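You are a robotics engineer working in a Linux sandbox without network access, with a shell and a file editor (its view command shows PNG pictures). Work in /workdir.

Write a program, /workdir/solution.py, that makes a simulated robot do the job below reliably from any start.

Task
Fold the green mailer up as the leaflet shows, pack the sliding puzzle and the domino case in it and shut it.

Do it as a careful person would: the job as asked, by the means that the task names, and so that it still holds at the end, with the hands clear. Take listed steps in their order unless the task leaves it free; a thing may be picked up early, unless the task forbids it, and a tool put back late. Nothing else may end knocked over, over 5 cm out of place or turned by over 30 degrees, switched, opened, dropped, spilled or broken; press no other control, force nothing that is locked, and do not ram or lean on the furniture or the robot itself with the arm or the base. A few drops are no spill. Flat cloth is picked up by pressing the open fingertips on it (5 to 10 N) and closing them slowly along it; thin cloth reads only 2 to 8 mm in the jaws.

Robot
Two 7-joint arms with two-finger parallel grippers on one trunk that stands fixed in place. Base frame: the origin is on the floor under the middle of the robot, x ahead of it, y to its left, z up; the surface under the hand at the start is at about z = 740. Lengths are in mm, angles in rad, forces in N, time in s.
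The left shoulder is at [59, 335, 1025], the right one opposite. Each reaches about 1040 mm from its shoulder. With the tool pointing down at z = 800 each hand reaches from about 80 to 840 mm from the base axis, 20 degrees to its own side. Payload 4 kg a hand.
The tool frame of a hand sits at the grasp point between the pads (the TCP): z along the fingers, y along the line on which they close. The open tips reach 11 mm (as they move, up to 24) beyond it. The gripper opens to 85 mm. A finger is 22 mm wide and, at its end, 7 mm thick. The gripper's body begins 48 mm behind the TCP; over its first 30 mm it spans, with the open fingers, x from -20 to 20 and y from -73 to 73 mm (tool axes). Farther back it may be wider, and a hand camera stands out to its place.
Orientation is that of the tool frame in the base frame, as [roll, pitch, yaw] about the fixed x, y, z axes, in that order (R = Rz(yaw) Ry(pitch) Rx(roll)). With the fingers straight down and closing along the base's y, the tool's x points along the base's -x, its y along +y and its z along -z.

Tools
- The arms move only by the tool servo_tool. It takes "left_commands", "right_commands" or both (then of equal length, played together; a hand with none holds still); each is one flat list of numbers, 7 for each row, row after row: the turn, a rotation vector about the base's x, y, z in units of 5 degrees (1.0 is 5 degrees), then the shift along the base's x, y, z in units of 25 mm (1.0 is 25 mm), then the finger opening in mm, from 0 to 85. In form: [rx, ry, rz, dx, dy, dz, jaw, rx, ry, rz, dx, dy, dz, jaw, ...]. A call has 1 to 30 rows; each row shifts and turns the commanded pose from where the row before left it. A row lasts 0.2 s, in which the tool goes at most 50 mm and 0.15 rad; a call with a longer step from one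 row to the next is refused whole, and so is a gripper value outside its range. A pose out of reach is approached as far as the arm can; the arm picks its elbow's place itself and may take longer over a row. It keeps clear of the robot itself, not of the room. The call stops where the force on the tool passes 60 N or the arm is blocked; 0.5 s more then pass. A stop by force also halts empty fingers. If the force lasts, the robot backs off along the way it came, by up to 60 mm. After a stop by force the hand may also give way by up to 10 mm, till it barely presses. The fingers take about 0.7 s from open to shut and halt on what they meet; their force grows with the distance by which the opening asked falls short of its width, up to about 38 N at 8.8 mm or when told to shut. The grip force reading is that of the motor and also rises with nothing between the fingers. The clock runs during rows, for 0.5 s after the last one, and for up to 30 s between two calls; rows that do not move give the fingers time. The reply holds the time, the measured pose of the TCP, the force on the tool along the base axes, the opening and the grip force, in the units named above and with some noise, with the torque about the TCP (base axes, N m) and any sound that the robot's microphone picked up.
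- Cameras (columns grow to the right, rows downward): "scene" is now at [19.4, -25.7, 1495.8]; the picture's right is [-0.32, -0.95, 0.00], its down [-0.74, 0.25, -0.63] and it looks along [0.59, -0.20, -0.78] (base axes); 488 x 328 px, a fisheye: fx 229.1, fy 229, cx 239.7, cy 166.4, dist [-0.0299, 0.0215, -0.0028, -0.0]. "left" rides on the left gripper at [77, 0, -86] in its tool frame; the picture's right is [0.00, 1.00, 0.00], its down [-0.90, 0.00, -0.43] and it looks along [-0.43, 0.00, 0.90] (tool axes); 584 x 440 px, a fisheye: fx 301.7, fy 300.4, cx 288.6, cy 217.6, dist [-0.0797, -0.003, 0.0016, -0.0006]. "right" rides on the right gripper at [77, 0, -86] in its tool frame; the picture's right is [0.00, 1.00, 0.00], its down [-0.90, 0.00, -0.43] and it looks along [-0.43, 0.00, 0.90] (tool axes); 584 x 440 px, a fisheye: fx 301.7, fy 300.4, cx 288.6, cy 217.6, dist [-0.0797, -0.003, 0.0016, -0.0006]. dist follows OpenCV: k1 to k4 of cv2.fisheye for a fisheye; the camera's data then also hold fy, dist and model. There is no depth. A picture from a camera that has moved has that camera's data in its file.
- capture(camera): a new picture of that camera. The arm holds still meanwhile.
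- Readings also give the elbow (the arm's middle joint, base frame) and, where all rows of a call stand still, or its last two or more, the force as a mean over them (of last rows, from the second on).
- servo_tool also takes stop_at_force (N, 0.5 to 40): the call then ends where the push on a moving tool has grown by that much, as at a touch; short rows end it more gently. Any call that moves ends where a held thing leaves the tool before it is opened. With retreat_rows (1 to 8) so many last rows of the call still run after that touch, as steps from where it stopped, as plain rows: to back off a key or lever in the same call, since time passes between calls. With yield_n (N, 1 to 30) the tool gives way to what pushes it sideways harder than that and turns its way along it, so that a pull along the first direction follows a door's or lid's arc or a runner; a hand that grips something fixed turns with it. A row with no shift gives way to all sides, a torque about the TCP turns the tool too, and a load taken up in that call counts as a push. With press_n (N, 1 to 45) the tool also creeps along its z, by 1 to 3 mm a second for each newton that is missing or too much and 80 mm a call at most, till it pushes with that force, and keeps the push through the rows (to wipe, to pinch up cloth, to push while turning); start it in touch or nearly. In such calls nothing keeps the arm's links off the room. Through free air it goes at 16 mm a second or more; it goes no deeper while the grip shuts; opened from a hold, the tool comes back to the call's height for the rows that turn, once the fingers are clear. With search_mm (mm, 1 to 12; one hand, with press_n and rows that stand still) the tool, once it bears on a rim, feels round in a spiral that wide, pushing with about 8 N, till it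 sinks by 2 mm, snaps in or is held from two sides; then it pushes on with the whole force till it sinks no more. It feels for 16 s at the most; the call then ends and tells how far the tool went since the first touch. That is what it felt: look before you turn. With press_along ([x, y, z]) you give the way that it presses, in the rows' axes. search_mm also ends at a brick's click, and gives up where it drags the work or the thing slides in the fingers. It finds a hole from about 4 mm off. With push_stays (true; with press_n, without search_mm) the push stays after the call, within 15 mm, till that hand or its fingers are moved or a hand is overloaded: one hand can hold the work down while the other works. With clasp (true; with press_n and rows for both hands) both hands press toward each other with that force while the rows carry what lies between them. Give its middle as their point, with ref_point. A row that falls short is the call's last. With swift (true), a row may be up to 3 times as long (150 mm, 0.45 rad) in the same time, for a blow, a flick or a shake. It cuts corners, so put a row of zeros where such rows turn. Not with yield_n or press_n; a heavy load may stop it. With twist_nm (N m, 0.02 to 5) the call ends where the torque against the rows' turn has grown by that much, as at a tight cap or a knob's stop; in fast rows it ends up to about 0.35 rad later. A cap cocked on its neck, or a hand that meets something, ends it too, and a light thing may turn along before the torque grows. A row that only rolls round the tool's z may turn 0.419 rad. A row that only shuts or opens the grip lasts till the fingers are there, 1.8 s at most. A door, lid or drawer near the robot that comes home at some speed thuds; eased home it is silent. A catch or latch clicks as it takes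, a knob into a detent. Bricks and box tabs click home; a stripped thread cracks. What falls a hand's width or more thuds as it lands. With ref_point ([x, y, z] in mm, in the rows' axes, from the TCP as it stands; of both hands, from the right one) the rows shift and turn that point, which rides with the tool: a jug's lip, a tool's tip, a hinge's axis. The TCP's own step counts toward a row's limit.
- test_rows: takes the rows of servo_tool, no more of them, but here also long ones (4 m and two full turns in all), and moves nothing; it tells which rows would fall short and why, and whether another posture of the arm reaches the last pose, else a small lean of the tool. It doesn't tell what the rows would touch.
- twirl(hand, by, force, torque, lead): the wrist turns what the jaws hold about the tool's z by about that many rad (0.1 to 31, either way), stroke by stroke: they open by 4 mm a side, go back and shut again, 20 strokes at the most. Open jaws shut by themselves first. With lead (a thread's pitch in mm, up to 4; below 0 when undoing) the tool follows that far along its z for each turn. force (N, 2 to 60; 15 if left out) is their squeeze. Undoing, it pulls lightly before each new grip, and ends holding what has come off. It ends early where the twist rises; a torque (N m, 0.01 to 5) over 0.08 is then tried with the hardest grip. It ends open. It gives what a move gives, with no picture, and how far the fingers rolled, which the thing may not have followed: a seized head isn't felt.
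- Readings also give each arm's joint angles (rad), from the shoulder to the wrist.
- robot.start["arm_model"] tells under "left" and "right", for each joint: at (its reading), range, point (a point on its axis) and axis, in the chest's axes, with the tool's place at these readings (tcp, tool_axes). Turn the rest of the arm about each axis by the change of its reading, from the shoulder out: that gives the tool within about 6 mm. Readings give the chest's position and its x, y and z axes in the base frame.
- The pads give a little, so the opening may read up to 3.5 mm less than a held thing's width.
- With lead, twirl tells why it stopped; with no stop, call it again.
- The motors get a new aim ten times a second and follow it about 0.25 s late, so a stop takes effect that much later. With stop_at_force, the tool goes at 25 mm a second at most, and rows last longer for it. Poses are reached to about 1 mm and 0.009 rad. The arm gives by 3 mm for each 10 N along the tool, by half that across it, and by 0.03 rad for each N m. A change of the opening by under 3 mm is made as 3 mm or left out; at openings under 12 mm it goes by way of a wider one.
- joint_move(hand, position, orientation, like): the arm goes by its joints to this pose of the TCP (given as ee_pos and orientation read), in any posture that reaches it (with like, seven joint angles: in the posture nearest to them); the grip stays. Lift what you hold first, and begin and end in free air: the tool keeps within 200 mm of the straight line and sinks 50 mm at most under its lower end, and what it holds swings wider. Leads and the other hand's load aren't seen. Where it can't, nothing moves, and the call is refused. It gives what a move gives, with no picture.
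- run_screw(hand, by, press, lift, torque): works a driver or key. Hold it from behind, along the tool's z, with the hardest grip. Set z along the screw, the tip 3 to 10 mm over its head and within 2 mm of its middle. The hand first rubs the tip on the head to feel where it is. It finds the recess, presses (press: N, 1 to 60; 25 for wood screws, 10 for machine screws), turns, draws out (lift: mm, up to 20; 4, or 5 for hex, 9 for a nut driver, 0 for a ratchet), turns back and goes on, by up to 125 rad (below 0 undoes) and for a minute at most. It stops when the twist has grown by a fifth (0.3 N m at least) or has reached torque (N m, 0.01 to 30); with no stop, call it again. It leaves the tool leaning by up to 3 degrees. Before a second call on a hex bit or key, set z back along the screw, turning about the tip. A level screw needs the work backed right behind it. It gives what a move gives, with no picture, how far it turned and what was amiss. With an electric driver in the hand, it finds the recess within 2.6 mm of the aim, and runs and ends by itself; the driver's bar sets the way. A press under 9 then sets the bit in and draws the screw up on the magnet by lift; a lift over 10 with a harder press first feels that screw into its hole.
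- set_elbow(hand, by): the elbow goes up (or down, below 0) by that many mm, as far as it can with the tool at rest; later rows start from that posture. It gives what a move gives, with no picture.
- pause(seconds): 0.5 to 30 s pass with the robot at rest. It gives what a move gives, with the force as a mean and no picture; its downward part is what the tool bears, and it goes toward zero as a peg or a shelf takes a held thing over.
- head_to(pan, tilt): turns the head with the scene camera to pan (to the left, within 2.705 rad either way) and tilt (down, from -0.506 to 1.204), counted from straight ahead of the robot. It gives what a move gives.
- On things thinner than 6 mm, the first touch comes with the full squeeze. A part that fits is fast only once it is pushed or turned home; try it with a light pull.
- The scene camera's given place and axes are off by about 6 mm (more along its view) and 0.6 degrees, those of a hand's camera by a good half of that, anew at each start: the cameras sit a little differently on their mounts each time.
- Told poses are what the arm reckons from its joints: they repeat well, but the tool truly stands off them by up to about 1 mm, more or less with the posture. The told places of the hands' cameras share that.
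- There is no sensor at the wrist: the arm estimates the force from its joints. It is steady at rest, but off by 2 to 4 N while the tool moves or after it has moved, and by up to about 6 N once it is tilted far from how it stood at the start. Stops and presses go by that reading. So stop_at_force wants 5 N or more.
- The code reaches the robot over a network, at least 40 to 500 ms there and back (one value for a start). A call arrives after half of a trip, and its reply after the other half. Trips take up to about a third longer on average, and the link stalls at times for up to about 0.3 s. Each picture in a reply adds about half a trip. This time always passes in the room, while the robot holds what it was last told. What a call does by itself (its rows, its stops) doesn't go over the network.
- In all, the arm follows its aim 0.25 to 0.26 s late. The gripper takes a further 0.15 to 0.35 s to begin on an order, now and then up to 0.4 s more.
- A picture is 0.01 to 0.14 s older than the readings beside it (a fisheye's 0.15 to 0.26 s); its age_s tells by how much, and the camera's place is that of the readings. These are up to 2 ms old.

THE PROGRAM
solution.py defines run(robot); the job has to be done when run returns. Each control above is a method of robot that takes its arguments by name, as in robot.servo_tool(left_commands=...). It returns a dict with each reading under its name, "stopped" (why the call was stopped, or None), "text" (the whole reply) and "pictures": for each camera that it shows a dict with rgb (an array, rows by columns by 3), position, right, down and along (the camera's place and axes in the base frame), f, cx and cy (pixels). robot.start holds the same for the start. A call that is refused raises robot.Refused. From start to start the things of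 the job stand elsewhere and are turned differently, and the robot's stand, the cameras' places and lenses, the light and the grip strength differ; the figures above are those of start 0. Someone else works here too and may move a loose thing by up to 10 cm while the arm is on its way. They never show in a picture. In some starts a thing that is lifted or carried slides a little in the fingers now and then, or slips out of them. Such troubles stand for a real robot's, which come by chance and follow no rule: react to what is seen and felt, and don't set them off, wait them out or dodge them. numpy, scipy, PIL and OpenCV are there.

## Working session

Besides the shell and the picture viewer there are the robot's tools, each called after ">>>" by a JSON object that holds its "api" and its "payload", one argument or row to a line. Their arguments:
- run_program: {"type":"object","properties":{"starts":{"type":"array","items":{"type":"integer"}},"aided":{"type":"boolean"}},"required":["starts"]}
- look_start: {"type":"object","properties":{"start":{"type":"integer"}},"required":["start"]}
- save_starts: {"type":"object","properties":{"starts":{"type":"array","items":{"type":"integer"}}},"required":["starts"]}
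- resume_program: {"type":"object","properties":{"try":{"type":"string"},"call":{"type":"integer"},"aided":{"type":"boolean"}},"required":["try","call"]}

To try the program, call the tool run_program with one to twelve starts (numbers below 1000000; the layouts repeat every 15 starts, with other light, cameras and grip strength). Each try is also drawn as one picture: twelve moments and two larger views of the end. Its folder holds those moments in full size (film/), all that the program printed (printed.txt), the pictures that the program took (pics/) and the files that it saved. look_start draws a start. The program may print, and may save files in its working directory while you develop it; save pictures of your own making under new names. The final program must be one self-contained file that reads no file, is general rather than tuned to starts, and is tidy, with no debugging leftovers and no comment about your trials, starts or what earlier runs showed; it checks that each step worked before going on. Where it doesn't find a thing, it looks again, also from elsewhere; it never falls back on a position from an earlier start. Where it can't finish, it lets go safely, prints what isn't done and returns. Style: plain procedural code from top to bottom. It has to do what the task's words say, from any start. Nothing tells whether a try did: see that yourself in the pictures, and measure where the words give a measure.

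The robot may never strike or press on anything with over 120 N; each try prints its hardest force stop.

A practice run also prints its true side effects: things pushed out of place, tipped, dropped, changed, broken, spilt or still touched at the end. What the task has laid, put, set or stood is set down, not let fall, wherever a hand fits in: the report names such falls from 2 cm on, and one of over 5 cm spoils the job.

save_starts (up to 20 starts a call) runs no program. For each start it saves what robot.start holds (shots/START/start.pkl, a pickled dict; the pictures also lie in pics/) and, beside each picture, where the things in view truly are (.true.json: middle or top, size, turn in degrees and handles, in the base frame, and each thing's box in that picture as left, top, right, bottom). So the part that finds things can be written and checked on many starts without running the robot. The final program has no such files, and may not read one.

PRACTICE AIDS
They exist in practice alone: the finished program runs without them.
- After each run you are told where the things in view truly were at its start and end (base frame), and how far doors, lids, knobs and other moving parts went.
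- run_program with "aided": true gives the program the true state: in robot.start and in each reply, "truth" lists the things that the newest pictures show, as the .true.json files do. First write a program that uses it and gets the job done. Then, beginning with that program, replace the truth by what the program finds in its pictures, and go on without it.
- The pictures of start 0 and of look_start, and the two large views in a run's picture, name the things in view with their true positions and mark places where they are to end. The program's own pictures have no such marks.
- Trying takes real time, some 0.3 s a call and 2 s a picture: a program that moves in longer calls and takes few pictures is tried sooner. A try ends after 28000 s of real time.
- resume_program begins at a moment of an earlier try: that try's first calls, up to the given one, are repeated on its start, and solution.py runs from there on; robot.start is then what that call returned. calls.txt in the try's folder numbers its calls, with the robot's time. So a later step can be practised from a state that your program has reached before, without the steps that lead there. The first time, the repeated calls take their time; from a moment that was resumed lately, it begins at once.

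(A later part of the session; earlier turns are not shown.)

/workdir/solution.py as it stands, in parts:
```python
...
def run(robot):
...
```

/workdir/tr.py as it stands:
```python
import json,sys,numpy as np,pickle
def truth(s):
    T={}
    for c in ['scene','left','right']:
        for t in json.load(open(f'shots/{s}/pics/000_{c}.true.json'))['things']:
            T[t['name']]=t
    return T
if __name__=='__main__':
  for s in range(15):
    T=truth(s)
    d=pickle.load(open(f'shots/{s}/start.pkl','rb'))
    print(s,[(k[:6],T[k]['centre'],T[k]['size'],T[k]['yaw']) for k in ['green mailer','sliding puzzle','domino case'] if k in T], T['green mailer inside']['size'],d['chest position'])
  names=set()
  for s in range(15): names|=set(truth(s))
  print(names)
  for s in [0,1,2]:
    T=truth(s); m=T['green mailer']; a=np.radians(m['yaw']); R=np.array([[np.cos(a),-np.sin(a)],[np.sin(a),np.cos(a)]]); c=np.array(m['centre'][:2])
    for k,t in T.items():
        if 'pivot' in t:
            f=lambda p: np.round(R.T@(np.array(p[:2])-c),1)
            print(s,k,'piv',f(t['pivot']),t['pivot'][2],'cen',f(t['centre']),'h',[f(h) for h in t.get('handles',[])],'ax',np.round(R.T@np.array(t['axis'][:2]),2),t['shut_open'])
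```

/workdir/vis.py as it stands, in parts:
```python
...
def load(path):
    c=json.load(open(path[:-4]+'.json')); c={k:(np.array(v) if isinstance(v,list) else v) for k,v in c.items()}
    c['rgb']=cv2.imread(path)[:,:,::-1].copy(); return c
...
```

View /workdir/start0/pics/000_scene.png

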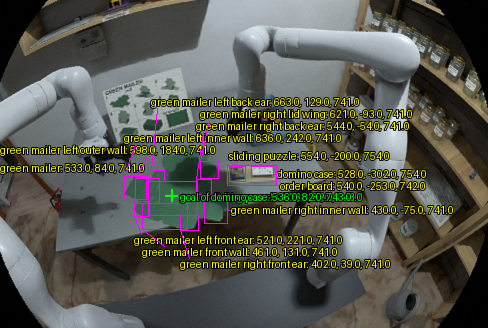

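```bash
cd /workdir && ls runs v && sed -n '/^def run/,$p' solution.py && python3 - <<'E'
import json
t=json.load(open('shots/4/pics/000_left.true.json'))
for x in t['things']: print(x)
E
```

```text
runs:
002_start0
003_start0
004_start6
005_start6
006_start4
007_start4
008_start4
009_start4
010_start4
011_start1
012_start4
013_start4
014_start4
015_start4
016_start4

v:
a.png
all_left.png
all_right.png
all_scene.png
b.png
l0.png
r.png
s0.png
def run(robot):
    init(robot); frame(); S.soft=True
    go(left=turn_to('left',270),right=turn_to('right',-270))
    for lean in (0,15,30):
        go(left=W([-100,0,150],ori(180,180,lean)),right=W([100,0,150],ori(0,0,lean)))
        go(left=W([-30,0,150],ori(180,180,lean)))
        r=call('test_rows',right_commands=[0,0,0,*(S.Q@[-4/25,0,0]),0]*30); print(lean,r['text'][:400])
    # side flap by friction
    L=ori(180,180,25); R=ori(0,0,0)
    go(left=[W([30,0,150],L),W([30,0,20],L)],right=[W([245,0,150],R),W([245,0,15],R)])
    go(left=W([30,0,-5],L),step=8); show('hold')
    f=lambda u,z:W([u+11,0,z],R)
    go(right=f(230,-0.5),step=5); show('down',['right'])
    go(right=f(214,-0.5),step=4); show('push')
    for z in (5,10,20,30,45,60):
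        go(right=f(214-z*z/264,z),step=4); show(f'z{z}',['right']); ang('  ','left')
    go(right=f(240,60)); ang('free','left')
{'name': 'green mailer', 'centre': [556.0, 120.0, 741.0], 'size': [176.0, 109.0, 3.0], 'yaw': -83.0, 'tilt': 0, 'foot_top_z': [740.0, 743.0], 'box': [170, 129, 319, 228]}
{'name': 'sliding puzzle', 'centre': [480.0, -189.0, 754.0], 'size': [56.0, 56.0, 18.0], 'yaw': -114.0, 'tilt': 0, 'foot_top_z': [745.0, 762.0], 'box': [39, 120, 73, 174]}
{'name': 'green mailer inside', 'top': [560.0, 120.0, 743.0], 'size': [132.0, 82.0], 'yaw': -83.0}
{'name': 'domino case', 'centre': [573.0, -239.0, 754.0], 'size': [42.0, 84.0, 18.0], 'yaw': -121.0, 'tilt': 0, 'foot_top_z': [745.0, 763.0], 'box': [39, 174, 62, 228]}
{'name': 'order board', 'centre': [529.0, -215.0, 742.0], 'size': [85.0, 200.0, 5.0], 'yaw': -118.0, 'tilt': 0, 'foot_top_z': [740.0, 745.0], 'box': [39, 101, 86, 233]}
{'name': 'green mailer left outer wall', 'centre': [542.0, 239.0, 741.0], 'moves': 'turns', 'axis': [0.99, 0.12, 0.0], 'pivot': [545.0, 208.0, 741.0], 'now': -0.0, 'shut_open': [90.0, 0.0], 'box': [310, 122, 367, 213]}
{'name': 'green mailer left front ear', 'centre': [459.0, 218.0, 741.0], 'handles': [[461.0, 236.0, 741.0]], 'moves': 'turns', 'axis': [0.99, 0.12, 0.0], 'pivot': [460.0, 193.0, 741.0], 'now': -0.0, 'shut_open': [90.0, 0.0], 'box': [303, 79, 350, 129]}
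{'name': 'green mailer front wall', 'centre': [471.0, 109.0, 741.0], 'moves': 'turns', 'axis': [-0.12, 0.99, 0.0], 'pivot': [502.0, 113.0, 741.0], 'now': 0.0, 'shut_open': [90.0, 0.0], 'box': [160, 79, 310, 152]}
{'name': 'green mailer left wall top', 'centre': [537.0, 274.0, 741.0], 'moves': 'turns', 'axis': [0.99, 0.12, 0.0], 'pivot': [538.0, 270.0, 741.0], 'now': 0.0, 'shut_open': [90.0, 0.0], 'box': [362, 127, 372, 205]}
{'name': 'green mailer left back ear', 'centre': [627.0, 238.0, 741.0], 'handles': [[621.0, 256.0, 741.0]], 'moves': 'turns', 'axis': [0.99, 0.12, 0.0], 'pivot': [632.0, 215.0, 741.0], 'now': 0.0, 'shut_open': [90.0, 0.0], 'box': [317, 211, 356, 251]}
{'name': 'green mailer left inner wall', 'centre': [533.0, 308.0, 741.0], 'handles': [[530.0, 331.0, 741.0]], 'moves': 'turns', 'axis': [0.99, 0.12, 0.0], 'pivot': [537.0, 277.0, 741.0], 'now': 0.0, 'shut_open': [90.0, 0.0], 'box': [367, 124, 419, 206]}
{'name': 'green mailer back wall', 'centre': [642.0, 131.0, 741.0], 'moves': 'turns', 'axis': [0.12, -0.99, 0.0], 'pivot': [610.0, 127.0, 741.0], 'now': -0.0, 'shut_open': [90.0, 0.0], 'box': [193, 213, 321, 265]}
{'name': 'green mailer right inner wall', 'centre': [580.0, -68.0, 741.0], 'handles': [[582.0, -91.0, 741.0]], 'moves': 'turns', 'axis': [-0.99, -0.12, 0.0], 'pivot': [576.0, -37.0, 741.0], 'now': 0.0, 'shut_open': [90.0, 0.0], 'box': [98, 162, 150, 233]}
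{'name': 'green mailer right wall top', 'centre': [575.0, -34.0, 741.0], 'moves': 'turns', 'axis': [-0.99, -0.12, 0.0], 'pivot': [575.0, -30.0, 741.0], 'now': 0.0, 'shut_open': [90.0, 0.0], 'box': [128, 160, 154, 229]}
{'name': 'green mailer right front ear', 'centre': [486.0, 1.0, 741.0], 'handles': [[492.0, -16.0, 741.0]], 'moves': 'turns', 'axis': [-0.99, -0.12, 0.0], 'pivot': [481.0, 25.0, 741.0], 'now': -0.0, 'shut_open': [90.0, 0.0], 'box': [133, 105, 178, 156]}
{'name': 'green mailer right outer wall', 'centre': [571.0, 1.0, 741.0], 'moves': 'turns', 'axis': [-0.99, -0.12, 0.0], 'pivot': [567.0, 32.0, 741.0], 'now': -0.0, 'shut_open': [90.0, 0.0], 'box': [130, 148, 192, 233]}
```

```bash
cd /workdir && python3 tr.py | head -16; ls runs/016*; cat runs/016*/printed.txt | head -60
```

```text
0 [('green ', [533.0, 84.0, 741.0], [176.0, 109.0, 3.0], -123.0), ('slidin', [554.0, -200.0, 754.0], [56.0, 56.0, 18.0], 170.0), ('domino', [528.0, -302.0, 754.0], [42.0, 84.0, 18.0], 163.0)] [132.0, 82.0] [-0.1, 0.2, 1025.0]
1 [('green ', [618.0, 292.0, 741.0], [176.0, 109.0, 3.0], -48.0), ('slidin', [552.0, -87.0, 754.0], [56.0, 56.0, 18.0], -97.0), ('domino', [655.0, -106.0, 754.0], [42.0, 84.0, 18.0], -104.0)] [132.0, 82.0] [0.1, -0.0, 1024.8]
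2 [('green ', [534.0, 79.0, 741.0], [176.0, 109.0, 3.0], -69.0), ('slidin', [510.0, -245.0, 754.0], [56.0, 56.0, 18.0], -151.0), ('domino', [554.0, -340.0, 754.0], [42.0, 84.0, 18.0], -158.0)] [132.0, 82.0] [-0.2, -0.2, 1024.9]
3 [('green ', [529.0, 142.0, 741.0], [176.0, 109.0, 3.0], -67.0), ('slidin', [551.0, -152.0, 754.0], [56.0, 56.0, 18.0], 159.0), ('domino', [505.0, -247.0, 754.0], [42.0, 84.0, 18.0], 152.0)] [132.0, 82.0] [-0.2, 0.1, 1024.8]
4 [('green ', [556.0, 120.0, 741.0], [176.0, 109.0, 3.0], -83.0), ('slidin', [480.0, -189.0, 754.0], [56.0, 56.0, 18.0], -114.0), ('domino', [573.0, -239.0, 754.0], [42.0, 84.0, 18.0], -121.0)] [132.0, 82.0] [0.0, 0.1, 1024.7]
5 [('green ', [559.0, 70.0, 741.0], [176.0, 109.0, 3.0], -116.0), ('slidin', [611.0, -271.0, 754.0], [56.0, 56.0, 18.0], 89.0), ('domino', [506.0, -262.0, 754.0], [42.0, 84.0, 18.0], 82.0)] [132.0, 82.0] [0.1, -0.1, 1024.8]
6 [('green ', [618.0, 194.0, 741.0], [176.0, 109.0, 3.0], -84.0), ('slidin', [571.0, -150.0, 754.0], [56.0, 56.0, 18.0], -158.0), ('domino', [604.0, -250.0, 754.0], [42.0, 84.0, 18.0], -165.0)] [132.0, 82.0] [-0.1, -0.2, 1024.7]
7 [('green ', [541.0, 113.0, 741.0], [176.0, 109.0, 3.0], -112.0), ('slidin', [622.0, -147.0, 754.0], [56.0, 56.0, 18.0], 113.0), ('domino', [523.0, -182.0, 754.0], [42.0, 84.0, 18.0], 106.0)] [132.0, 82.0] [0.1, -0.1, 1024.6]
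8 [('green ', [595.0, 27.0, 741.0], [176.0, 109.0, 3.0], -83.0), ('slidin', [648.0, -266.0, 754.0], [56.0, 56.0, 18.0], 168.0), ('domino', [620.0, -367.0, 754.0], [42.0, 84.0, 18.0], 161.0)] [132.0, 82.0] [-0.0, -0.2, 1024.8]
9 [('green ', [612.0, 146.0, 741.0], [176.0, 109.0, 3.0], -85.0), ('slidin', [639.0, -201.0, 754.0], [56.0, 56.0, 18.0], -71.0), ('domino', [740.0, -174.0, 754.0], [42.0, 84.0, 18.0], -78.0)] [132.0, 82.0] [-0.1, -0.0, 1024.8]
10 [('green ', [570.0, 78.0, 741.0], [176.0, 109.0, 3.0], -84.0), ('slidin', [645.0, -267.0, 754.0], [56.0, 56.0, 18.0], -89.0), ('domino', [749.0, -273.0, 754.0], [42.0, 84.0, 18.0], -96.0)] [132.0, 82.0] [0.0, 0.1, 1024.8]
11 [('green ', [519.0, 85.0, 741.0], [176.0, 109.0, 3.0], -102.0), ('slidin', [687.0, -239.0, 754.0], [56.0, 56.0, 18.0], 12.0), ('domino', [672.0, -135.0, 754.0], [42.0, 84.0, 18.0], 5.0)] [132.0, 82.0] [-0.0, 0.0, 1024.7]
12 [('green ', [545.0, 236.0, 741.0], [176.0, 109.0, 3.0], -81.0), ('slidin', [526.0, -179.0, 754.0], [56.0, 56.0, 18.0], 21.0), ('domino', [495.0, -79.0, 754.0], [42.0, 84.0, 18.0], 14.0)] [132.0, 82.0] [-0.1, 0.0, 1024.7]
13 [('green ', [593.0, 260.0, 741.0], [176.0, 109.0, 3.0], -105.0), ('slidin', [735.0, -13.0, 754.0], [56.0, 56.0, 18.0], -144.0), ('domino', [790.0, -102.0, 754.0], [42.0, 84.0, 18.0], -151.0)] [132.0, 82.0] [0.2, 0.1, 1024.7]
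14 [('green ', [592.0, 217.0, 741.0], [176.0, 109.0, 3.0], -112.0), ('slidin', [663.0, -59.0, 754.0], [56.0, 56.0, 18.0], 158.0), ('domino', [617.0, -153.0, 754.0], [42.0, 84.0, 18.0], 151.0)] [132.0, 82.0] [-0.0, 0.0, 1024.8]
{'orange t-shirt', 'green mailer left back ear', 'green mailer left inner wall', 'green mailer right wall top', 'green mailer inside', 'green mailer right inner wall', 'order board', 'domino case', 'green mailer left outer wall', 'green mailer left lid wing', 'green mailer right lid wing', 'green mailer left front ear', 'green mailer right front ear', 'green mailer back wall', 'green mailer', 'green mailer right back ear', 'green mailer front wall', 'sliding puzzle', 'green mailer lid', 'green mailer left wall top', 'green mailer right outer wall'}
calls.txt
film
film.png
log.txt
pics
printed.txt
solution.py
   ! right hand would fall short: row 8, 9, 10, 11, 12, 13, 14, 15, 16, 17, 18, 19, 20, 21, 22, 23, 24, 25, 26, 27, 28, 29, 30 (row 8: the arm would meet the other arm; short by 4.0 mm and 0.0 rad; no clear posture reaches the last pos
0 right hand would fall short: row 8, 9, 10, 11, 12, 13, 14, 15, 16, 17, 18, 19, 20, 21, 22, 23, 24, 25, 26, 27, 28, 29, 30 (row 8: the arm would meet the other arm; short by 4.0 mm and 0.0 rad; no clear posture reaches the last pose from here; it does with the tool turned by [0.07, -0.524, 0.0] rad about the base axes)
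   ! every row is in reach
15 every row is in reach
   ! every row is in reach
30 every row is in reach
hold 22.0 | l [29.7  0.   6.8] F [-3.6 -6.3 23.7] op 0.0 | r [245.3  -0.5  15.7] F [ 2.   0.8 -0.8] op 0.0
down 23.6 | r [241.1   0.2  -0.3] F [ 1.7 -0.4  0. ] op 0.0
push 25.2 | l [29.7  0.1  6.8] F [-3.5 -6.1 23.2] op 0.0 | r [230.   -0.2   0.2] F [ 8.6 -0.5  2.5] op 0.0
z5 26.4 | r [230.   -0.2   4. ] F [ 8.8  0.7 -0.2] op 0.0
   rwt=1 row=1 | box [0.1 1.  1. ] -83.0 0
z10 28.0 | r [229.5  -0.3   9.9] F [ 8.4 -0.1  0.7] op 0.0
   riw=2 rwt=2 row=2 | box [0.1 1.  1. ] -83.0 0
z20 29.9 | r [227.8  -0.2  19.7] F [ 7.9 -2.1 -0.7] op 0.0
   riw=6 rwt=6 row=3 | box [0.1 1.  1. ] -83.0 0
z30 31.7 | r [225.6   0.1  29.5] F [ 7.9 -1.1 -0.1] op 0.0
   riw=8 rwt=8 row=5 | box [0.1 1.  1. ] -83.0 0
z45 33.8 | r [217.6   0.2  45.5] F [ 3.  -1.1 -2.3] op 0.0
    | box [0.1 1.  1. ] -83.0 0
z60 36.2 | r [211.2   0.2  60.7] F [ 2.6 -0.5 -1. ] op 0.0
    | box [0.1 1.  1. ] -83.0 0
free  | box [0.1 1.  1. ] -83.0 0
```

```bash
cd /workdir && ls runs/002*/pics runs/002* && cat runs/002*/solution.py | tail -30; cat runs/014*/solution.py | sed -n '/^def run/,$p'; cat runs/014*/printed.txt
```

```text
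runs/002_start0:
calls.txt
film
film.png
pics
printed.txt
solution.py

runs/002_start0/pics:
000_left.json
000_left.png
000_right.json
000_right.png
000_scene.json
000_scene.png
003_left.json
003_left.png
005_left.json
005_left.png
008_left.json
008_left.png
010_left.json
010_left.png
012_left.json
012_left.png
013_scene.json
013_scene.png
    r=S.r
    print(tag,'t',r['t'],'stop',r['stopped'])
    for h in ('left','right'):
        print('   ',h,r[h+'_ee_pos'],r[h+'_orientation'],'F',r[h+'_ft_force'],'op',r[h+'_opening'],r[h+'_finger_force'])
def move(h,p,R=None,jaw=None,step=45,**kw):
    p0,R0=pose(h)
    R=R0 if R is None else R
    if jaw is not None: S.jaw[h]=jaw
    d=np.array(p,float)-p0; w=Rot.from_matrix(R@R0.T).as_rotvec()
    n=max(1,int(np.ceil(max(np.linalg.norm(d)/step,np.linalg.norm(w)/0.14))))
    row=list(np.degrees(w)/5/n)+list(d/25/n)+[S.jaw[h]]
    while n>0:
        k=min(n,30); n-=k
        S.r=S.robot.servo_tool(**{h+'_commands':[float(x) for x in row*k]},**kw)
        if S.r['stopped']: break
    return S.r
def run(robot):
    init(robot)
    move('right',[495,-330,1010])
    r=move('left',[700,230,900],Ry(-35)@DOWN); print(r['text']); print(r.keys(), r['pictures'].keys())
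    r=robot.capture(camera='left'); print(r['text'])
    r=move('left',[760,230,880],Ry(-35)@DOWN); show()
    robot.capture(camera='left')
    r=move('left',[590,84,950],Ry(25)@DOWN); show()
    robot.capture(camera='left')
    r=move('left',[620,30,900],Ry(25)@DOWN); show()
    robot.capture(camera='left')
    r=move('left',[500,300,1000],DOWN,jaw=0); show()
    robot.capture(camera='left')
    robot.capture(camera='scene')
def run(robot):
    init(robot); frame()
    go(left=turn_to('left',180))
    L=ori(90,90,0)
    go(left=[W([0,15,120],L,70),W([0,15,20],L,70)])
    go(left=W([0,15,-3],L,70),step=8); show('hold')
    S.O=np.array([485,120,740.]); S.Q=Rz(-90)
    S.soft=True
    for i in range(5):
        ok=go(left=W([0,15,-3],L,70),step=8); show('drag')
        if ok: break
        p,Q,=S.cmd['left']; go(left=(p-[0,0,6],Q,70))
    S.soft=False
    ang('drag','left'); frame(); print(S.O); assert S.O[0]<499
    go(left=W([0,15,-8],ori(90,90,15),70))
    R=ori(270,270,50)
    def at(a,r=55):
        v=-54.6-r*cos(a)-1.3*sin(a); z=1.3+r*sin(a)-1.3*cos(a)
        return W(np.array([25,v,z])+R[:,0]*11,R)
    go(right=[W([25,-150,100],R),W([25,-140,-25],R),at(-18)]); show('down',['right'])
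    a0=-18
    for A in (10,30,60,90,120,145):
        go(right=[at(a) for a in np.linspace(a0,A,12)]); call('pause',seconds=0.5); show(A,['right']); ang(f'held {A}','right')
        a0=-18 if A<70 else max(A-85,5)
        go(right=[at(a) for a in np.linspace(A,a0,12)]);  show(A,['right']); ang('  free','right')
    call('pause',seconds=20); ang('later','right')
hold 10.1 | l [ 0.6 16.1  2.6] F [ 0.9 -0.8 11.6] op 70.4 | r [300.6 -84.1 257.7] F [-0.4  0.9  0.7] op 85.3
   ! stopped in row 5 (left hand): the held thing left the tool; the commanded pose is now the measured o
drag 12.1 | l [ 0.1 58.1  2.9] F [1.  3.6 1.4] op 69.7 | r [308.7  24.3 257.5] F [-0.4  1.1  1. ] op 85.3
drag 15.1 | l [-0.3 20.3  2.4] F [1.1 5.9 8.7] op 70.4 | r [308.7  24.3 257.6] F [-0.3  1.1  1. ] op 85.3
drag  | box [ 1. 11.  1.] -88.0 0
[496. 119. 740.]
down 20.9 | r [  24.7 -113.7  -25.4] F [ 4.6 -1.3  0.9] op 0.0
10 25.4 | r [  24.7 -116.8    0.4] F [ 5.  -2.7 -1.6] op 0.0
held 10 fw=9 | box [2.2 5.9 1. ] -87.0 0
10 29.0 | r [  24.5 -114.1  -25.8] F [4.6 1.2 0.8] op 0.0
  free fw=1 | box [2.2 5.9 1. ] -87.0 0
30 34.0 | r [  25.  -110.8   18.9] F [ 4.8 -2.6 -4.1] op 0.0
held 30 fw=26 | box [2.2 6.9 1. ] -87.0 0
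30 37.6 | r [  24.6 -114.4  -25.8] F [ 4.  -0.3  1.8] op 0.0
  free fw=11 | box [2.2 6.9 1. ] -87.0 0
60 42.6 | r [ 25.  -90.8  39.2] F [ 3.8 -0.7 -0.5] op 0.0
held 60 fw=11 | box [2.2 6.9 1. ] -87.0 0
60 46.3 | r [  24.8 -114.5  -25.5] F [ 4.3 -1.4  1.6] op 0.0
  free fw=9 | box [2.3 7.9 1. ] -87.0 0
90 51.2 | r [ 24.9 -63.8  47.7] F [ 4.  -0.4  0.5] op 0.0
held 90 fw=9 | box [2.3 7.9 1. ] -87.0 0
90 54.9 | r [  24.6 -117.3   -4.6] F [ 3.4  1.4 -0.3] op 0.0
  free fw=9 | box [2.3 7.9 1. ] -87.0 0
120 59.9 | r [ 25.1 -36.1  41. ] F [ 3.  -0.5  1.1] op 0.0
held 120 fw=9 | box [2.3 7.9 1. ] -87.0 0
120 63.5 | r [  24.9 -108.6   23.2] F [2.9 0.6 1.2] op 0.0
  free fw=9 | box [2.3 7.9 1. ] -87.0 0
145 68.5 | r [ 25.1 -18.   25.4] F [ 4.9 -1.8  1.5] op 0.0
held 145 fw=9 | box [2.3 7.9 1. ] -87.0 0
145 72.2 | r [ 25.2 -90.8  39.7] F [ 4.1 -0.8 -0.7] op 0.0
  free fw=9 | box [2.3 7.9 1. ] -87.0 0
later fw=9 | box [2.3 7.9 1. ] -87.0 0
```

View /workdir/v/all_scene.png

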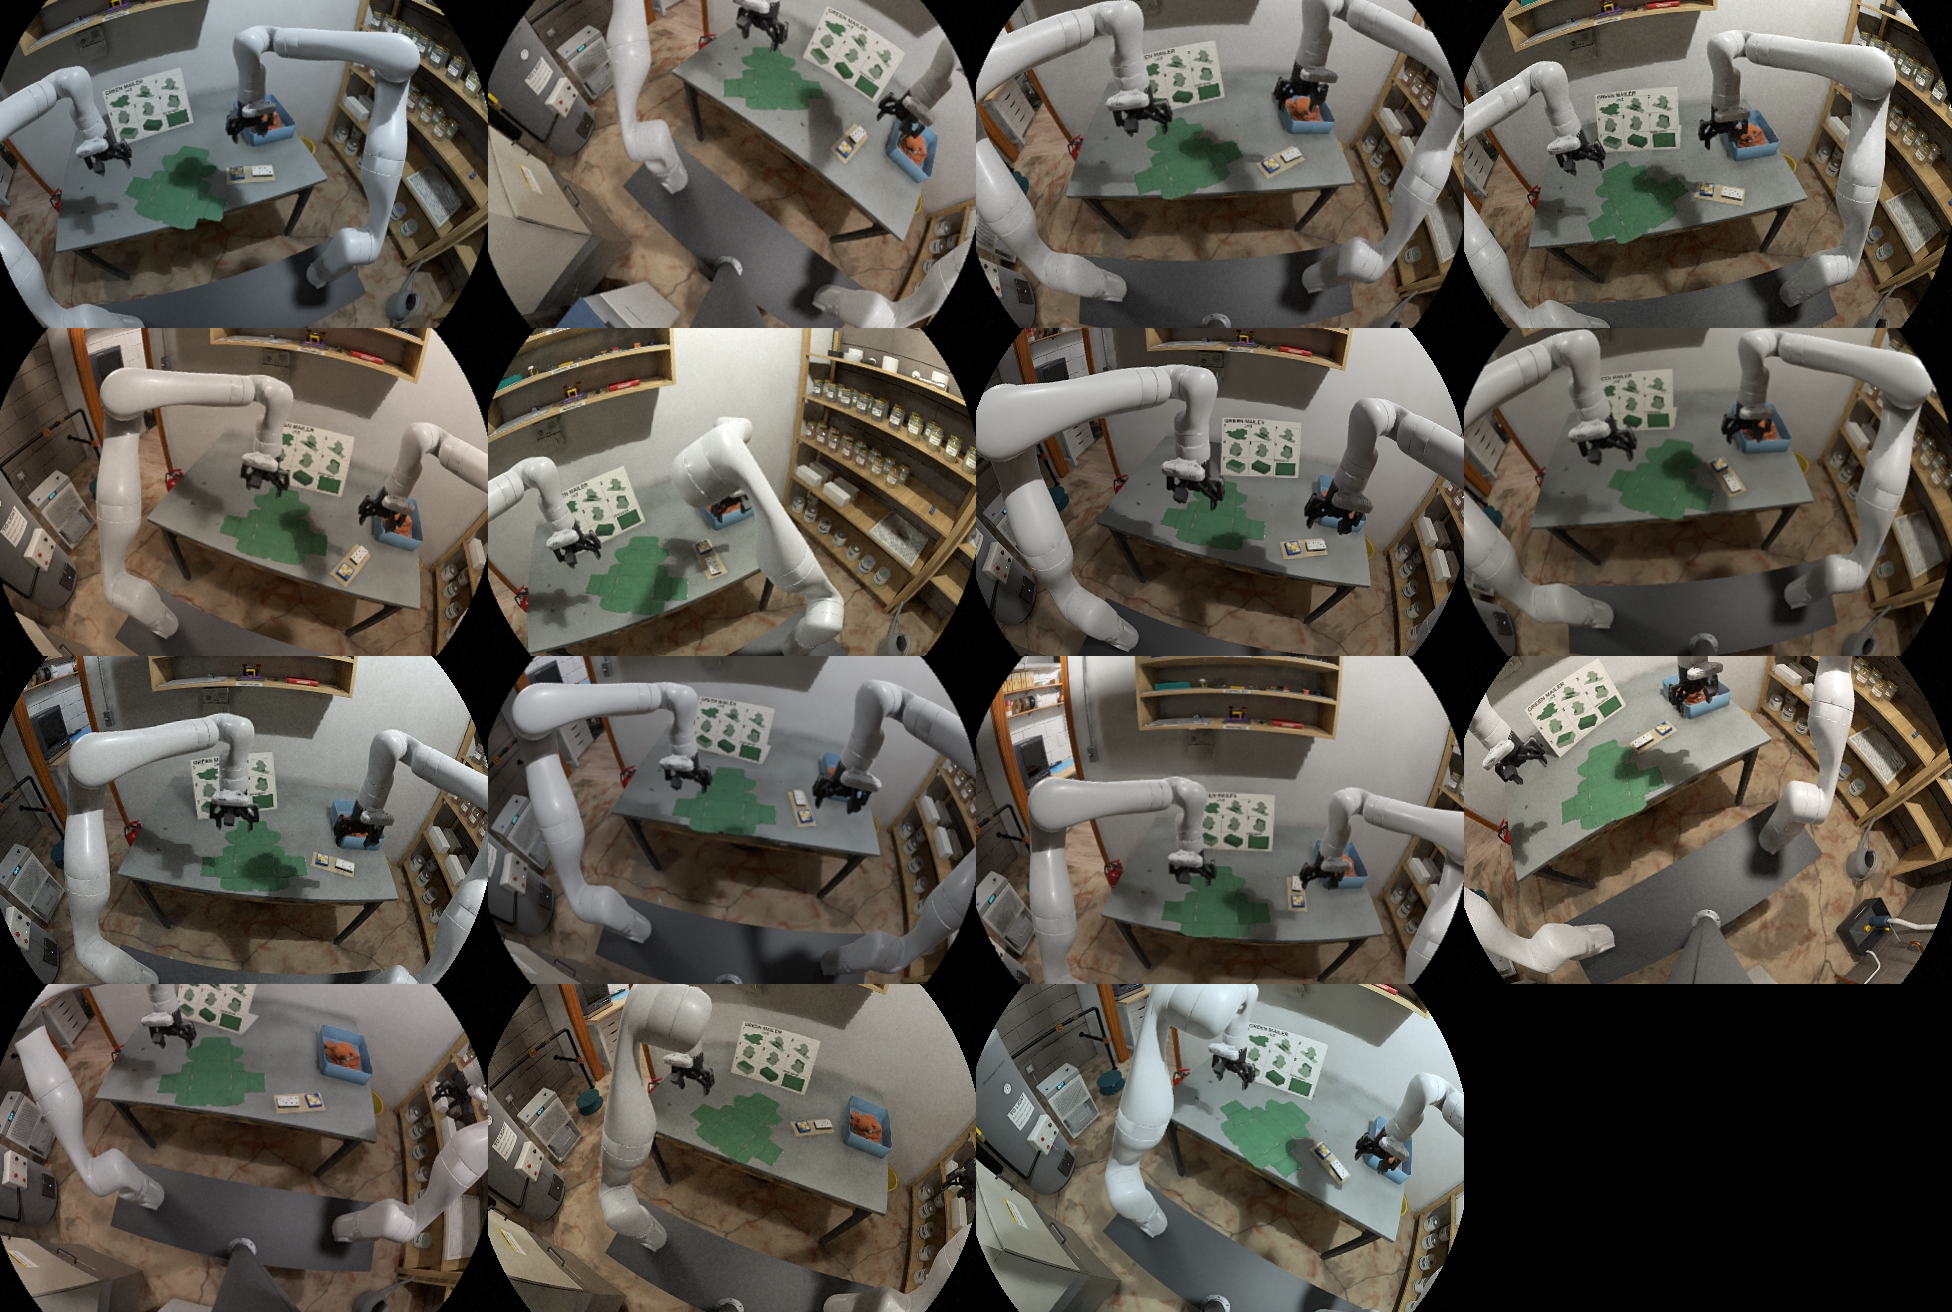

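```bash
cd /workdir && python3 -c "
import cv2
im=cv2.imread('runs/002_start0/pics/005_left.png')[::-1,::-1]
cv2.imwrite('v/a.png',cv2.resize(im,None,fx=2,fy=2,interpolation=cv2.INTER_CUBIC))"; sed -n '/^def run/,$p' runs/015*/solution.py; cat runs/015*/printed.txt
```

```text
def run(robot):
    init(robot); frame()
    go(left=turn_to('left',180))
    L=ori(90,90,0)
    go(left=[W([0,15,120],L,70),W([0,15,20],L,70)])
    go(left=W([0,15,-3],L,70),step=8); show('hold')
    S.O=np.array([485,120,740.]); S.Q=Rz(-90)
    S.soft=True
    for i in range(5):
        ok=go(left=W([0,15,-3],L,70),step=8); show('drag')
        if ok: break
        p,Q,=S.cmd['left']; go(left=(p-[0,0,6],Q,70))
    S.soft=False
    ang('drag','left'); frame(); print(S.O); assert S.O[0]<499
    go(left=W([0,20,30],ori(90,90,15),70)); go(left=W([0,20,10],ori(90,90,15),70)); go(left=W([0,20,-8],ori(90,90,15),70),step=6); ang('rehold','left'); frame(); show('h')
    R=ori(270,270,50)
    def at(a):
        r=np.interp(a,[0,25],[55,45])
        v=-54.6-r*cos(a)-1.3*sin(a); z=1.3+r*sin(a)-1.3*cos(a)
        return W(np.array([25,v,z])+R[:,0]*11,R)
    go(right=[W([25,-150,100],R),W([25,-140,-25],R),at(-18)]); show('down',['right'])
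    a0=-18
    for A in (30,60,90,120,145):
        go(right=[at(a) for a in np.linspace(a0,A,12)]); call('pause',seconds=0.5); show(A); ang(f'held {A}','right')
        a0=-18 if A<70 else max(A-85,15)
        go(right=[at(a) for a in np.linspace(A,a0,12)]);  ang('  free','right')
    call('pause',seconds=20); ang('later','right')
hold 10.1 | l [ 0.6 16.1  2.6] F [ 0.9 -0.8 11.6] op 70.4 | r [300.6 -84.1 257.7] F [-0.4  0.9  0.7] op 85.3
   ! stopped in row 5 (left hand): the held thing left the tool; the commanded pose is now the measured o
drag 12.1 | l [ 0.1 58.1  2.9] F [1.  3.6 1.4] op 69.7 | r [308.7  24.3 257.5] F [-0.4  1.1  1. ] op 85.3
drag 15.1 | l [-0.3 20.3  2.4] F [1.1 5.9 8.7] op 70.4 | r [308.7  24.3 257.6] F [-0.3  1.1  1. ] op 85.3
drag  | box [ 1. 11.  1.] -88.0 0
[496. 119. 740.]
rehold  | box [-0. -1.  1.] -88.0 0
h 19.3 | l [ 0.5 21.6  5. ] F [-1.7 -8.5 27.6] op 72.1 | r [308.1   3.  257.8] F [0.4 0.6 1.2] op 85.3
down 23.7 | r [  24.8 -114.3  -25.4] F [ 4.9 -0.2  1.4] op 0.0
30 28.2 | l [ 0.7 25.2  4.6] F [-1.4 -4.5 24.3] op 72.1 | r [  24.  -104.3   13.6] F [ 4.8 -5.1 -0.4] op 0.0
held 30 fw=29 | box [1.1 3.  2. ] -88.0 0
  free fw=12 | box [1.1 3.  1. ] -88.0 0
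60 36.8 | l [ 0.7 25.3  4.6] F [-1.4 -4.4 24.2] op 72.1 | r [ 24.4 -88.9  30.2] F [ 5.6 -5.1 -1.4] op 0.0
held 60 fw=52 | box [1.1 3.  1. ] -88.0 0
  free fw=26 | box [1.1 3.  1. ] -88.0 0
90 45.5 | l [ 0.8 25.4  4.6] F [-1.3 -4.1 24.2] op 72.1 | r [ 24.2 -65.   39.3] F [ 5.6 -2.7  1.6] op 0.0
held 90 fw=83 | box [1.1 3.  1. ] -88.0 0
  free fw=44 | box [1.1 3.  1. ] -88.0 0
120 54.1 | l [ 0.8 25.5  4.6] F [-1.2 -4.  24.2] op 72.1 | r [ 24.4 -41.4  33.8] F [ 3.7 -2.9  1.9] op 0.0
held 120 fw=114 | box [1.1 4.  1. ] -88.0 0
  free fw=62 | box [1.1 4.  1. ] -88.0 0
145 62.8 | l [ 0.8 25.6  4.6] F [-1.2 -3.6 23.7] op 72.1 | r [ 24.1 -28.2  25.2] F [ 5.7 -8.5 13.2] op 0.0
held 145 fw=138 rfe=-7 lfe=-7 | box [1.1 4.  1. ] -88.0 0
  free fw=76 rfe=-1 lfe=-1 | box [1.1 4.  1. ] -88.0 0
later fw=76 rfe=-1 lfe=-1 | box [1.1 4.  1. ] -88.0 0
```

View /workdir/v/a.png

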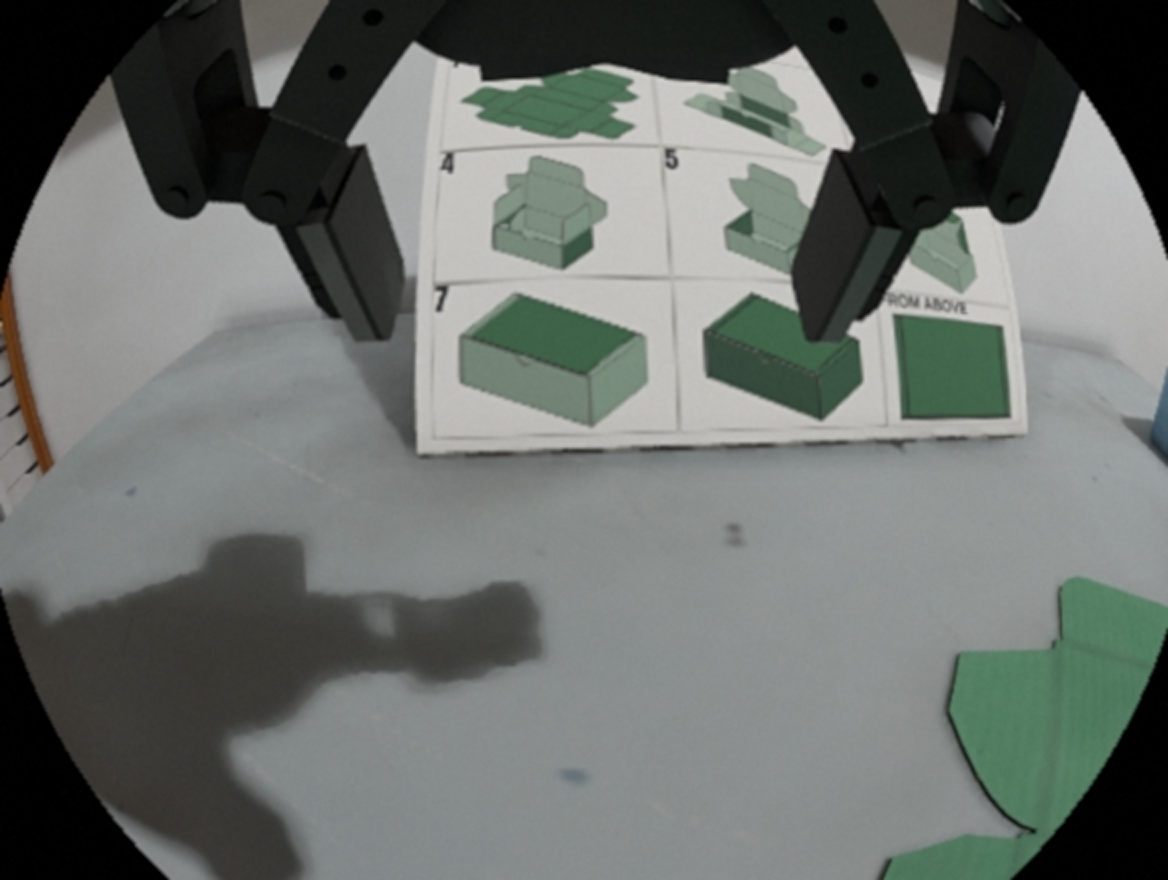

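```bash
cd /workdir && python3 -c "
import pickle;d=pickle.load(open('shots/0/start.pkl','rb'))['arm_model']
print(d['left']['range'],d['right']['range'],d['left']['at'])"
cat > lib2.py <<'E'
import numpy as np, cv2, pickle
from scipy.spatial.transform import Rotation as Rot
np.set_printoptions(precision=1, suppress=True, linewidth=200)
DOWN=np.diag([-1.0,1.0,-1.0]); HANDS=('left','right'); TABLE=740.0
def Rz(a): return Rot.from_euler('z',a,degrees=True).as_matrix()
def sin(a): return np.sin(np.radians(a))
def cos(a): return np.cos(np.radians(a))
class S: pass
class Stuck(Exception): pass
def ext(w): return np.sqrt(57.5**2-(37-(85.4-w)/2)**2)-33.2
def axes(q): return Rot.from_rotvec([-q[5],q[4],0],degrees=True).as_matrix()@Rz(q[3]-180)@DOWN
def tcp(q): return q[:3]-axes(q)[:,2]*ext(q[6])
def measured(h,spin):
    R=Rot.from_euler('xyz',S.r[h+'_orientation']).as_matrix(); w=float(np.clip(S.r[h+'_opening'],0,85))
    up=-R[:,2]; lean=up[:2]/max(np.hypot(*up[:2]),1e-9)*np.degrees(np.arccos(np.clip(up[2],-1,1)))
    x=Rot.from_rotvec([lean[1],-lean[0],0],degrees=True).apply(R[:,0]); s=np.degrees(np.arctan2(x[1],x[0]))
    return np.r_[np.array(S.r[h+'_ee_pos'])+R[:,2]*ext(w),spin+(s-spin+180)%360-180,lean,w]
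def init(robot):
    S.robot=robot; S.r=robot.start; S.log=open('log.txt','w'); S.T={}; S.states=[]; S.n=0
    S.cmd={'left':measured('left',330),'right':measured('right',30)}
    note(S.r)
def note(r):
    for t in r.get('truth',[]): S.T[t['name'].replace('green mailer ','')]=t
def frame():
    m=S.T['green mailer']; S.O=np.array(m['centre'][:2]+[TABLE]); S.yaw=m['yaw']
    ax=[np.arctan2(t['axis'][1],t['axis'][0]) for n,t in S.T.items() if n in('back wall','front wall','left outer wall','right outer wall') and t in S.last]
    if ax: S.yaw+=(np.degrees(ax[0])-S.yaw+45)%90-45
def at(u,v,z,cam,laz=0,lean=0,jaw=0):
    return np.r_[S.O+Rz(S.yaw)@[u,v,z],cam+S.yaw,lean*cos(laz+S.yaw),lean*sin(laz+S.yaw),jaw]
def local(p): return Rz(-S.yaw)@(p[:3]-S.O)
def tip(h): return local(measured(h,0))
def force(h): return Rz(-S.yaw)@np.array(S.r[h+'_ft_force'])
def show(tag='',hs=HANDS):
    print(tag,*[f"| {h[0]} {tip(h)} F {force(h)} op {S.r[h+'_opening']}" for h in hs])
def call(name,**kw):
    r=getattr(S.robot,name)(**kw); S.n+=1; S.log.write(f'== {S.n} {name} {str(kw)[:200]}\n{r["text"]}\n'); S.log.flush()
    if 'left_ee_pos' in r: S.r=r
    if name=='capture': note(r); S.last=r.get('truth',[])
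    for l in r['text'].split('\n'):
        if any(k in l for k in ('reach','sound','short','clear','blocked','heard','click')): print('   !',l[:200])
    return r
def ang(tag='',cam='scene'):
    r=call('capture',camera=cam)
    short=lambda n:''.join(w[0] for w in n.split()[2:]) if n.split()[-1] not in('lid',) else 'lid'
    m=S.T['green mailer']
    print(f'[{S.n}]',tag,' '.join(f"{short(t['name'])}={t['now']:.0f}" for t in r['truth'] if 'now' in t and abs(t['now'])>0.5),'| box',local(np.array(m['centre'])),m['yaw'],m['tilt'])
    Q=Rz(-m['yaw']); o=np.array(m['centre'][:2]+[TABLE])
    S.states.append((tag,{n:t['now'] for n,t in S.T.items() if 'now' in t},{h:(Q@(np.array(S.r[h+'_ee_pos'])-o),Q@axes(measured(h,0)),min(85,max(0,S.r[h+'_opening']))) for h in HANDS}))
    pickle.dump(S.states,open('states.pkl','wb'))
def go(left=None,right=None,step=45,soft=False,**kw):
    ways={h:np.atleast_2d(w) for h,w in (('left',left),('right',right)) if w is not None}
    path={h:[S.cmd[h]] for h in ways}
    for i in range(max(len(w) for w in ways.values())):
        ends={h:(path[h][-1],w[min(i,len(w)-1)]) for h,w in ways.items()}; n=1
        for a,b in ends.values():
            turn=np.radians(abs(b[3]-a[3])+np.linalg.norm(b[4:6]-a[4:6]))
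            n=max(n,int(np.ceil(max((np.linalg.norm(b[:3]-a[:3])+24*turn+abs(ext(a[6])-ext(b[6])))/step,turn/0.14))))
        for h,(a,b) in ends.items(): path[h]+=list(np.linspace(a,b,n+1)[1:])
    count=len(path[h])-1
    for i in range(0,count,30):
        rows={}
        for h,p in path.items():
            p=p[i:i+31]
            rows[h+'_commands']=[float(x) for a,b in zip(p,p[1:]) for x in (*Rot.from_matrix(axes(b)@axes(a).T).as_rotvec(degrees=True)/5,*(tcp(b)-tcp(a))/25,b[6])]
            S.cmd[h]=p[-1]
        r=call('servo_tool',**rows,**kw)
        if r['stopped'] or 'as far as the arm can' in r['text']:
            if r['stopped']: print('   !',r['stopped'][:120])
            for h in path: S.cmd[h]=np.r_[measured(h,S.cmd[h][3])[:6],S.cmd[h][6]]
            if soft or kw.get('stop_at_force'): return False
            print(r['text'][:900]); raise SystemExit
    return True
def move(h,way,**kw): return go(**{h:way},**kw)
def up(q,dz): return q+[0,0,dz,0,0,0,0]
def back(q,d): return q-np.r_[axes(q)[:,2]*d,0,0,0,0]
def joints(h): print(h,np.round(S.r[h+'_joint angles'],2).tolist())
E
cat > st.py <<'E'
def hold(h,q,depth=10):
    """q: pose with the tip centre at card level; presses the lowest tip corner depth mm into it"""
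    R=axes(q); q=up(q,2.6+11*abs(R[2,0])+5*abs(R[2,1]))
    move(h,up(q,8)); move(h,up(q,-depth),step=6)
def drag(h,x,y,yaw,u=0,v=0,cam=450):
    for i in range(4):
        call('capture',camera=h); frame()
        err=np.hypot(S.O[0]-x,S.O[1]-y); print('drag',S.O,S.yaw)
        if err<4 and abs(S.yaw-yaw)<1.5: return
        q=at(u,v,0,cam,jaw=85); move(h,up(q,30)); hold(h,q,5); show('press',[h])
        d=np.array([x,y,TABLE])-S.O
        S.O=np.array([x,y,TABLE])+d/max(err,1e-6)*min(err,5); S.yaw=yaw
        move(h,at(u,v,-2.4,cam,jaw=85),step=15,soft=True); show('dragged',[h])
        move(h,up(S.cmd[h],60))
def stage_a():
    call('capture',camera='left'); frame()
    move('left',at(0,0,150,450,jaw=85))
    drag('left',EDGE+70,230,-90)
def stage_b():
    call('capture',camera='left'); frame()
    q=at(0,80,0,450,jaw=85); move('left',up(q,40)); hold('left',q); show('hold',['left'])
    ang('held','left'); frame()
    R=dict(cam=270,laz=290,lean=50)
    move('right',[at(25,-150,120,**R),at(25,-145,-25,**R),at(25,-110,-25,**R)]); joints('right')
    arc=lambda a:at(25,54.6-160*cos(a),160*sin(a)-8,**R)
    for A in (20,50,80):
        move('right',[arc(a) for a in np.linspace(A-25,A,5)],step=20); show(A); ang(A,'left')
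    move('right',[arc(a) for a in np.linspace(80,10,8)],step=25); ang('free','left')
    move('right',[at(25,-160,40,**R),at(25,-160,160,**R)])
    move('left',up(S.cmd['left'],15),step=3); move('left',up(S.cmd['left'],150)); ang('off','left')
E
cat > mk.sh <<'E'
#!/bin/bash
# mk.sh "body"
cat lib2.py st.py > solution.py
printf 'EDGE=%s\ndef run(robot):\n    init(robot)\n    %s\n' "${EDGE:-410}" "$1" >> solution.py
python3 -m py_compile solution.py
E
chmod +x mk.sh; ./mk.sh "stage_a(); stage_b()"
```

```text
[[-3.05433, 3.05433], [-2.19911, 2.19911], [-3.05433, 3.05433], [0.03491, 2.53073], [-3.05433, 3.05433], [-2.04204, 2.04204], [-3.05433, 3.05433]] [[-3.05433, 3.05433], [-2.19911, 2.19911], [-3.05433, 3.05433], [0.03491, 2.53073], [-3.05433, 3.05433], [-2.04204, 2.04204], [-3.05433, 3.05433]] [-0.18343, 0.46722, -0.69569, 1.46136, 0.30247, 1.32383, 2.60752]
```

>>> {"api": "run_program", "payload": {
  "starts": [4],
  "aided": true
}}

```text
start 4: the program ran to its end; ended at 55 s after 39 calls; force stops 0; side effects: none; picture: runs/017_start4/film.png
truly, at the start (base frame, mm): green mailer middle [556.0, 120.0, 741.0], turned -83.0 degrees; sliding puzzle middle [480.0, -189.0, 754.0], turned -114.0 degrees; green mailer inside top [560.0, 120.0, 743.0], turned -83.0 degrees; domino case middle [573.0, -239.0, 754.0], turned -121.0 degrees; order board middle [529.0, -215.0, 742.0], turned -118.0 degrees; green mailer left outer wall middle [542.0, 239.0, 741.0], turned to -0.0 degrees (shut 90.0, open 0.0); green mailer left front ear middle [459.0, 218.0, 741.0], turned to -0.0 degrees (shut 90.0, open 0.0); green mailer front wall middle [471.0, 109.0, 741.0], turned to 0.0 degrees (shut 90.0, open 0.0); green mailer left wall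 top middle [537.0, 274.0, 741.0], turned to 0.0 degrees (shut 90.0, open 0.0); green mailer left back ear middle [627.0, 238.0, 741.0], turned to 0.0 degrees (shut 90.0, open 0.0); green mailer left inner wall middle [533.0, 308.0, 741.0], turned to 0.0 degrees (shut 90.0, open 0.0); green mailer back wall middle [642.0, 131.0, 741.0], turned to -0.0 degrees (shut 90.0, open 0.0); green mailer right inner wall middle [580.0, -68.0, 741.0], turned to 0.0 degrees (shut 90.0, open 0.0); green mailer right wall top middle [575.0, -34.0, 741.0], turned to 0.0 degrees (shut 90.0, open 0.0); green mailer right front ear middle [486.0, 1.0, 741.0], turned to -0.0 degrees (shut 90.0, open 0.0); green mailer right outer wall middle [571.0, 1.0, 741.0], turned to -0.0 degrees (shut 90.0, open 0.0)
truly, at the end (base frame, mm): green mailer middle [489.0, 229.0, 770.0], turned -91.0 degrees; sliding puzzle middle [480.0, -189.0, 754.0], turned -114.0 degrees; green mailer inside top [493.0, 229.0, 770.0], turned -91.0 degrees; domino case middle [573.0, -239.0, 754.0], turned -121.0 degrees; green mailer front wall middle [419.0, 230.0, 819.0], turned to 8.2 degrees (shut 90.0, open 0.0); green mailer back wall middle [567.0, 228.0, 742.0], turned to 31.2 degrees (shut 90.0, open 0.0); green mailer right front ear middle [418.0, 121.0, 818.0], turned to 0.1 degrees (shut 90.0, open 0.0); green mailer lid middle [651.0, 227.0, 742.0], turned to 0.3 degrees (shut 90.0, open 0.0); green mailer left outer wall middle [491.0, 349.0, 771.0], turned to 1.2 degrees (shut 90.0, open 0.0); green mailer right outer wall middle [488.0, 109.0, 771.0], turned to 1.2 degrees (shut 90.0, open 0.0); green mailer left front ear middle [421.0, 339.0, 818.0], turned to 0.0 degrees (shut 90.0, open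 0.0); green mailer left back ear middle [567.0, 337.0, 742.0], turned to 0.1 degrees (shut 90.0, open 0.0); green mailer right back ear middle [564.0, 119.0, 742.0], turned to 0.0 degrees (shut 90.0, open 0.0); green mailer left lid wing middle [653.0, 327.0, 742.0], turned to 0.0 degrees (shut 90.0, open 0.0); green mailer right lid wing middle [650.0, 126.0, 742.0], turned to 0.0 degrees (shut 90.0, open 0.0); green mailer left wall top middle [492.0, 384.0, 772.0], turned to -0.0 degrees (shut 90.0, open 0.0)
truly, parts that move: green mailer left outer wall turns from 90 (shut) to 0 (open) degrees: -0 at the start, -0 to 1.3 on the way, 1.2 at the end; green mailer left front ear turns from 90 (shut) to 0 (open) degrees: -0 at the start, -0 to -0 on the way, 0 at the end; green mailer front wall turns from 90 (shut) to 0 (open) degrees: 0 at the start, 0 to 22.4 on the way, 8.2 at the end; green mailer left wall top turns from 90 (shut) to 0 (open) degrees: 0 at the start, 0 to 0 on the way, -0 at the end; green mailer left back ear turns from 90 (shut) to 0 (open) degrees: 0 at the start, 0 to 0.1 on the way, 0.1 at the end; green mailer left inner wall turns from 90 (shut) to 0 (open) degrees: 0 at the start, 0 to 0 on the way, 0 at the end; green mailer back wall turns from 90 (shut) to 0 (open) degrees: -0 at the start, -0 to 73.3 on the way, 31.2 at the end; green mailer right inner wall turns from 90 (shut) to 0 (open) degrees: 0 at the start, 0 to 0 on the way, 0 at the end
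drag [556. 120. 740.] -83.08877288097531
press | l [-0.4 -0.9  2.6] F [-0.7 -2.1 10.6] op 85.7
dragged | l [2.4 1.3 2.2] F [3.8 3.6 6.2] op 86.0
drag [500. 191. 740.] -90.0
press | l [-0.1 -1.1  2.4] F [-0.1 -1.4 11.4] op 85.7
dragged | l [1.9 1.  2.4] F [ 4.6  1.5 10.8] op 86.0
drag [485. 221. 740.] -91.1457628381751
press | l [-0.3 -1.4  2.6] F [-0.8 -2.9 11. ] op 85.7
dragged | l [2.1 0.8 2.6] F [3.7 1.5 6.7] op 85.7
drag [480. 229. 740.] -90.57293869768347
hold | l [-0.1 79.1  2.2] F [-0.2 -7.  17.8] op 85.7
[26] held  | box [0. 0. 2.] -91.0 0
right [1.55, 1.07, 0.19, 1.8, 1.76, 0.62, -0.03]
20 | l [-0.2 79.7  2.5] F [-0.  -5.9 17.9] op 85.7 | r [ 25.1 -97.   47.2] F [ 4.7 -1.2 -0.8] op 0.0
[29] 20 bw=21 fw=5 low=1 row=1 | box [-0.  4. 22.] -91.0 21
50 | l [-0.1 80.7  2.6] F [ 0.  -4.5 17.7] op 85.7 | r [ 24.6 -49.8 114.7] F [ 3.4 -1.5 -2.9] op 0.0
[31] 50 bw=50 fw=5 low=1 row=1 | box [-0.2 21.  44. ] -91.0 50
80 | l [-0.  82.   2.4] F [ 1.   1.  15.7] op 85.7 | r [ 24.6  22.2 147.3] F [ 6.3 -7.1 -1. ] op 0.0
[33] 80 bw=73 fw=22 low=1 row=1 | box [ 0.6 42.  54. ] -91.0 74
[35] free bw=32 fw=8 low=1 row=1 | box [-0.1 11.  31. ] -91.0 33
[39] off fw=8 bw=31 low=1 row=1 | box [-0.1  9.  30. ] -91.0 32
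```

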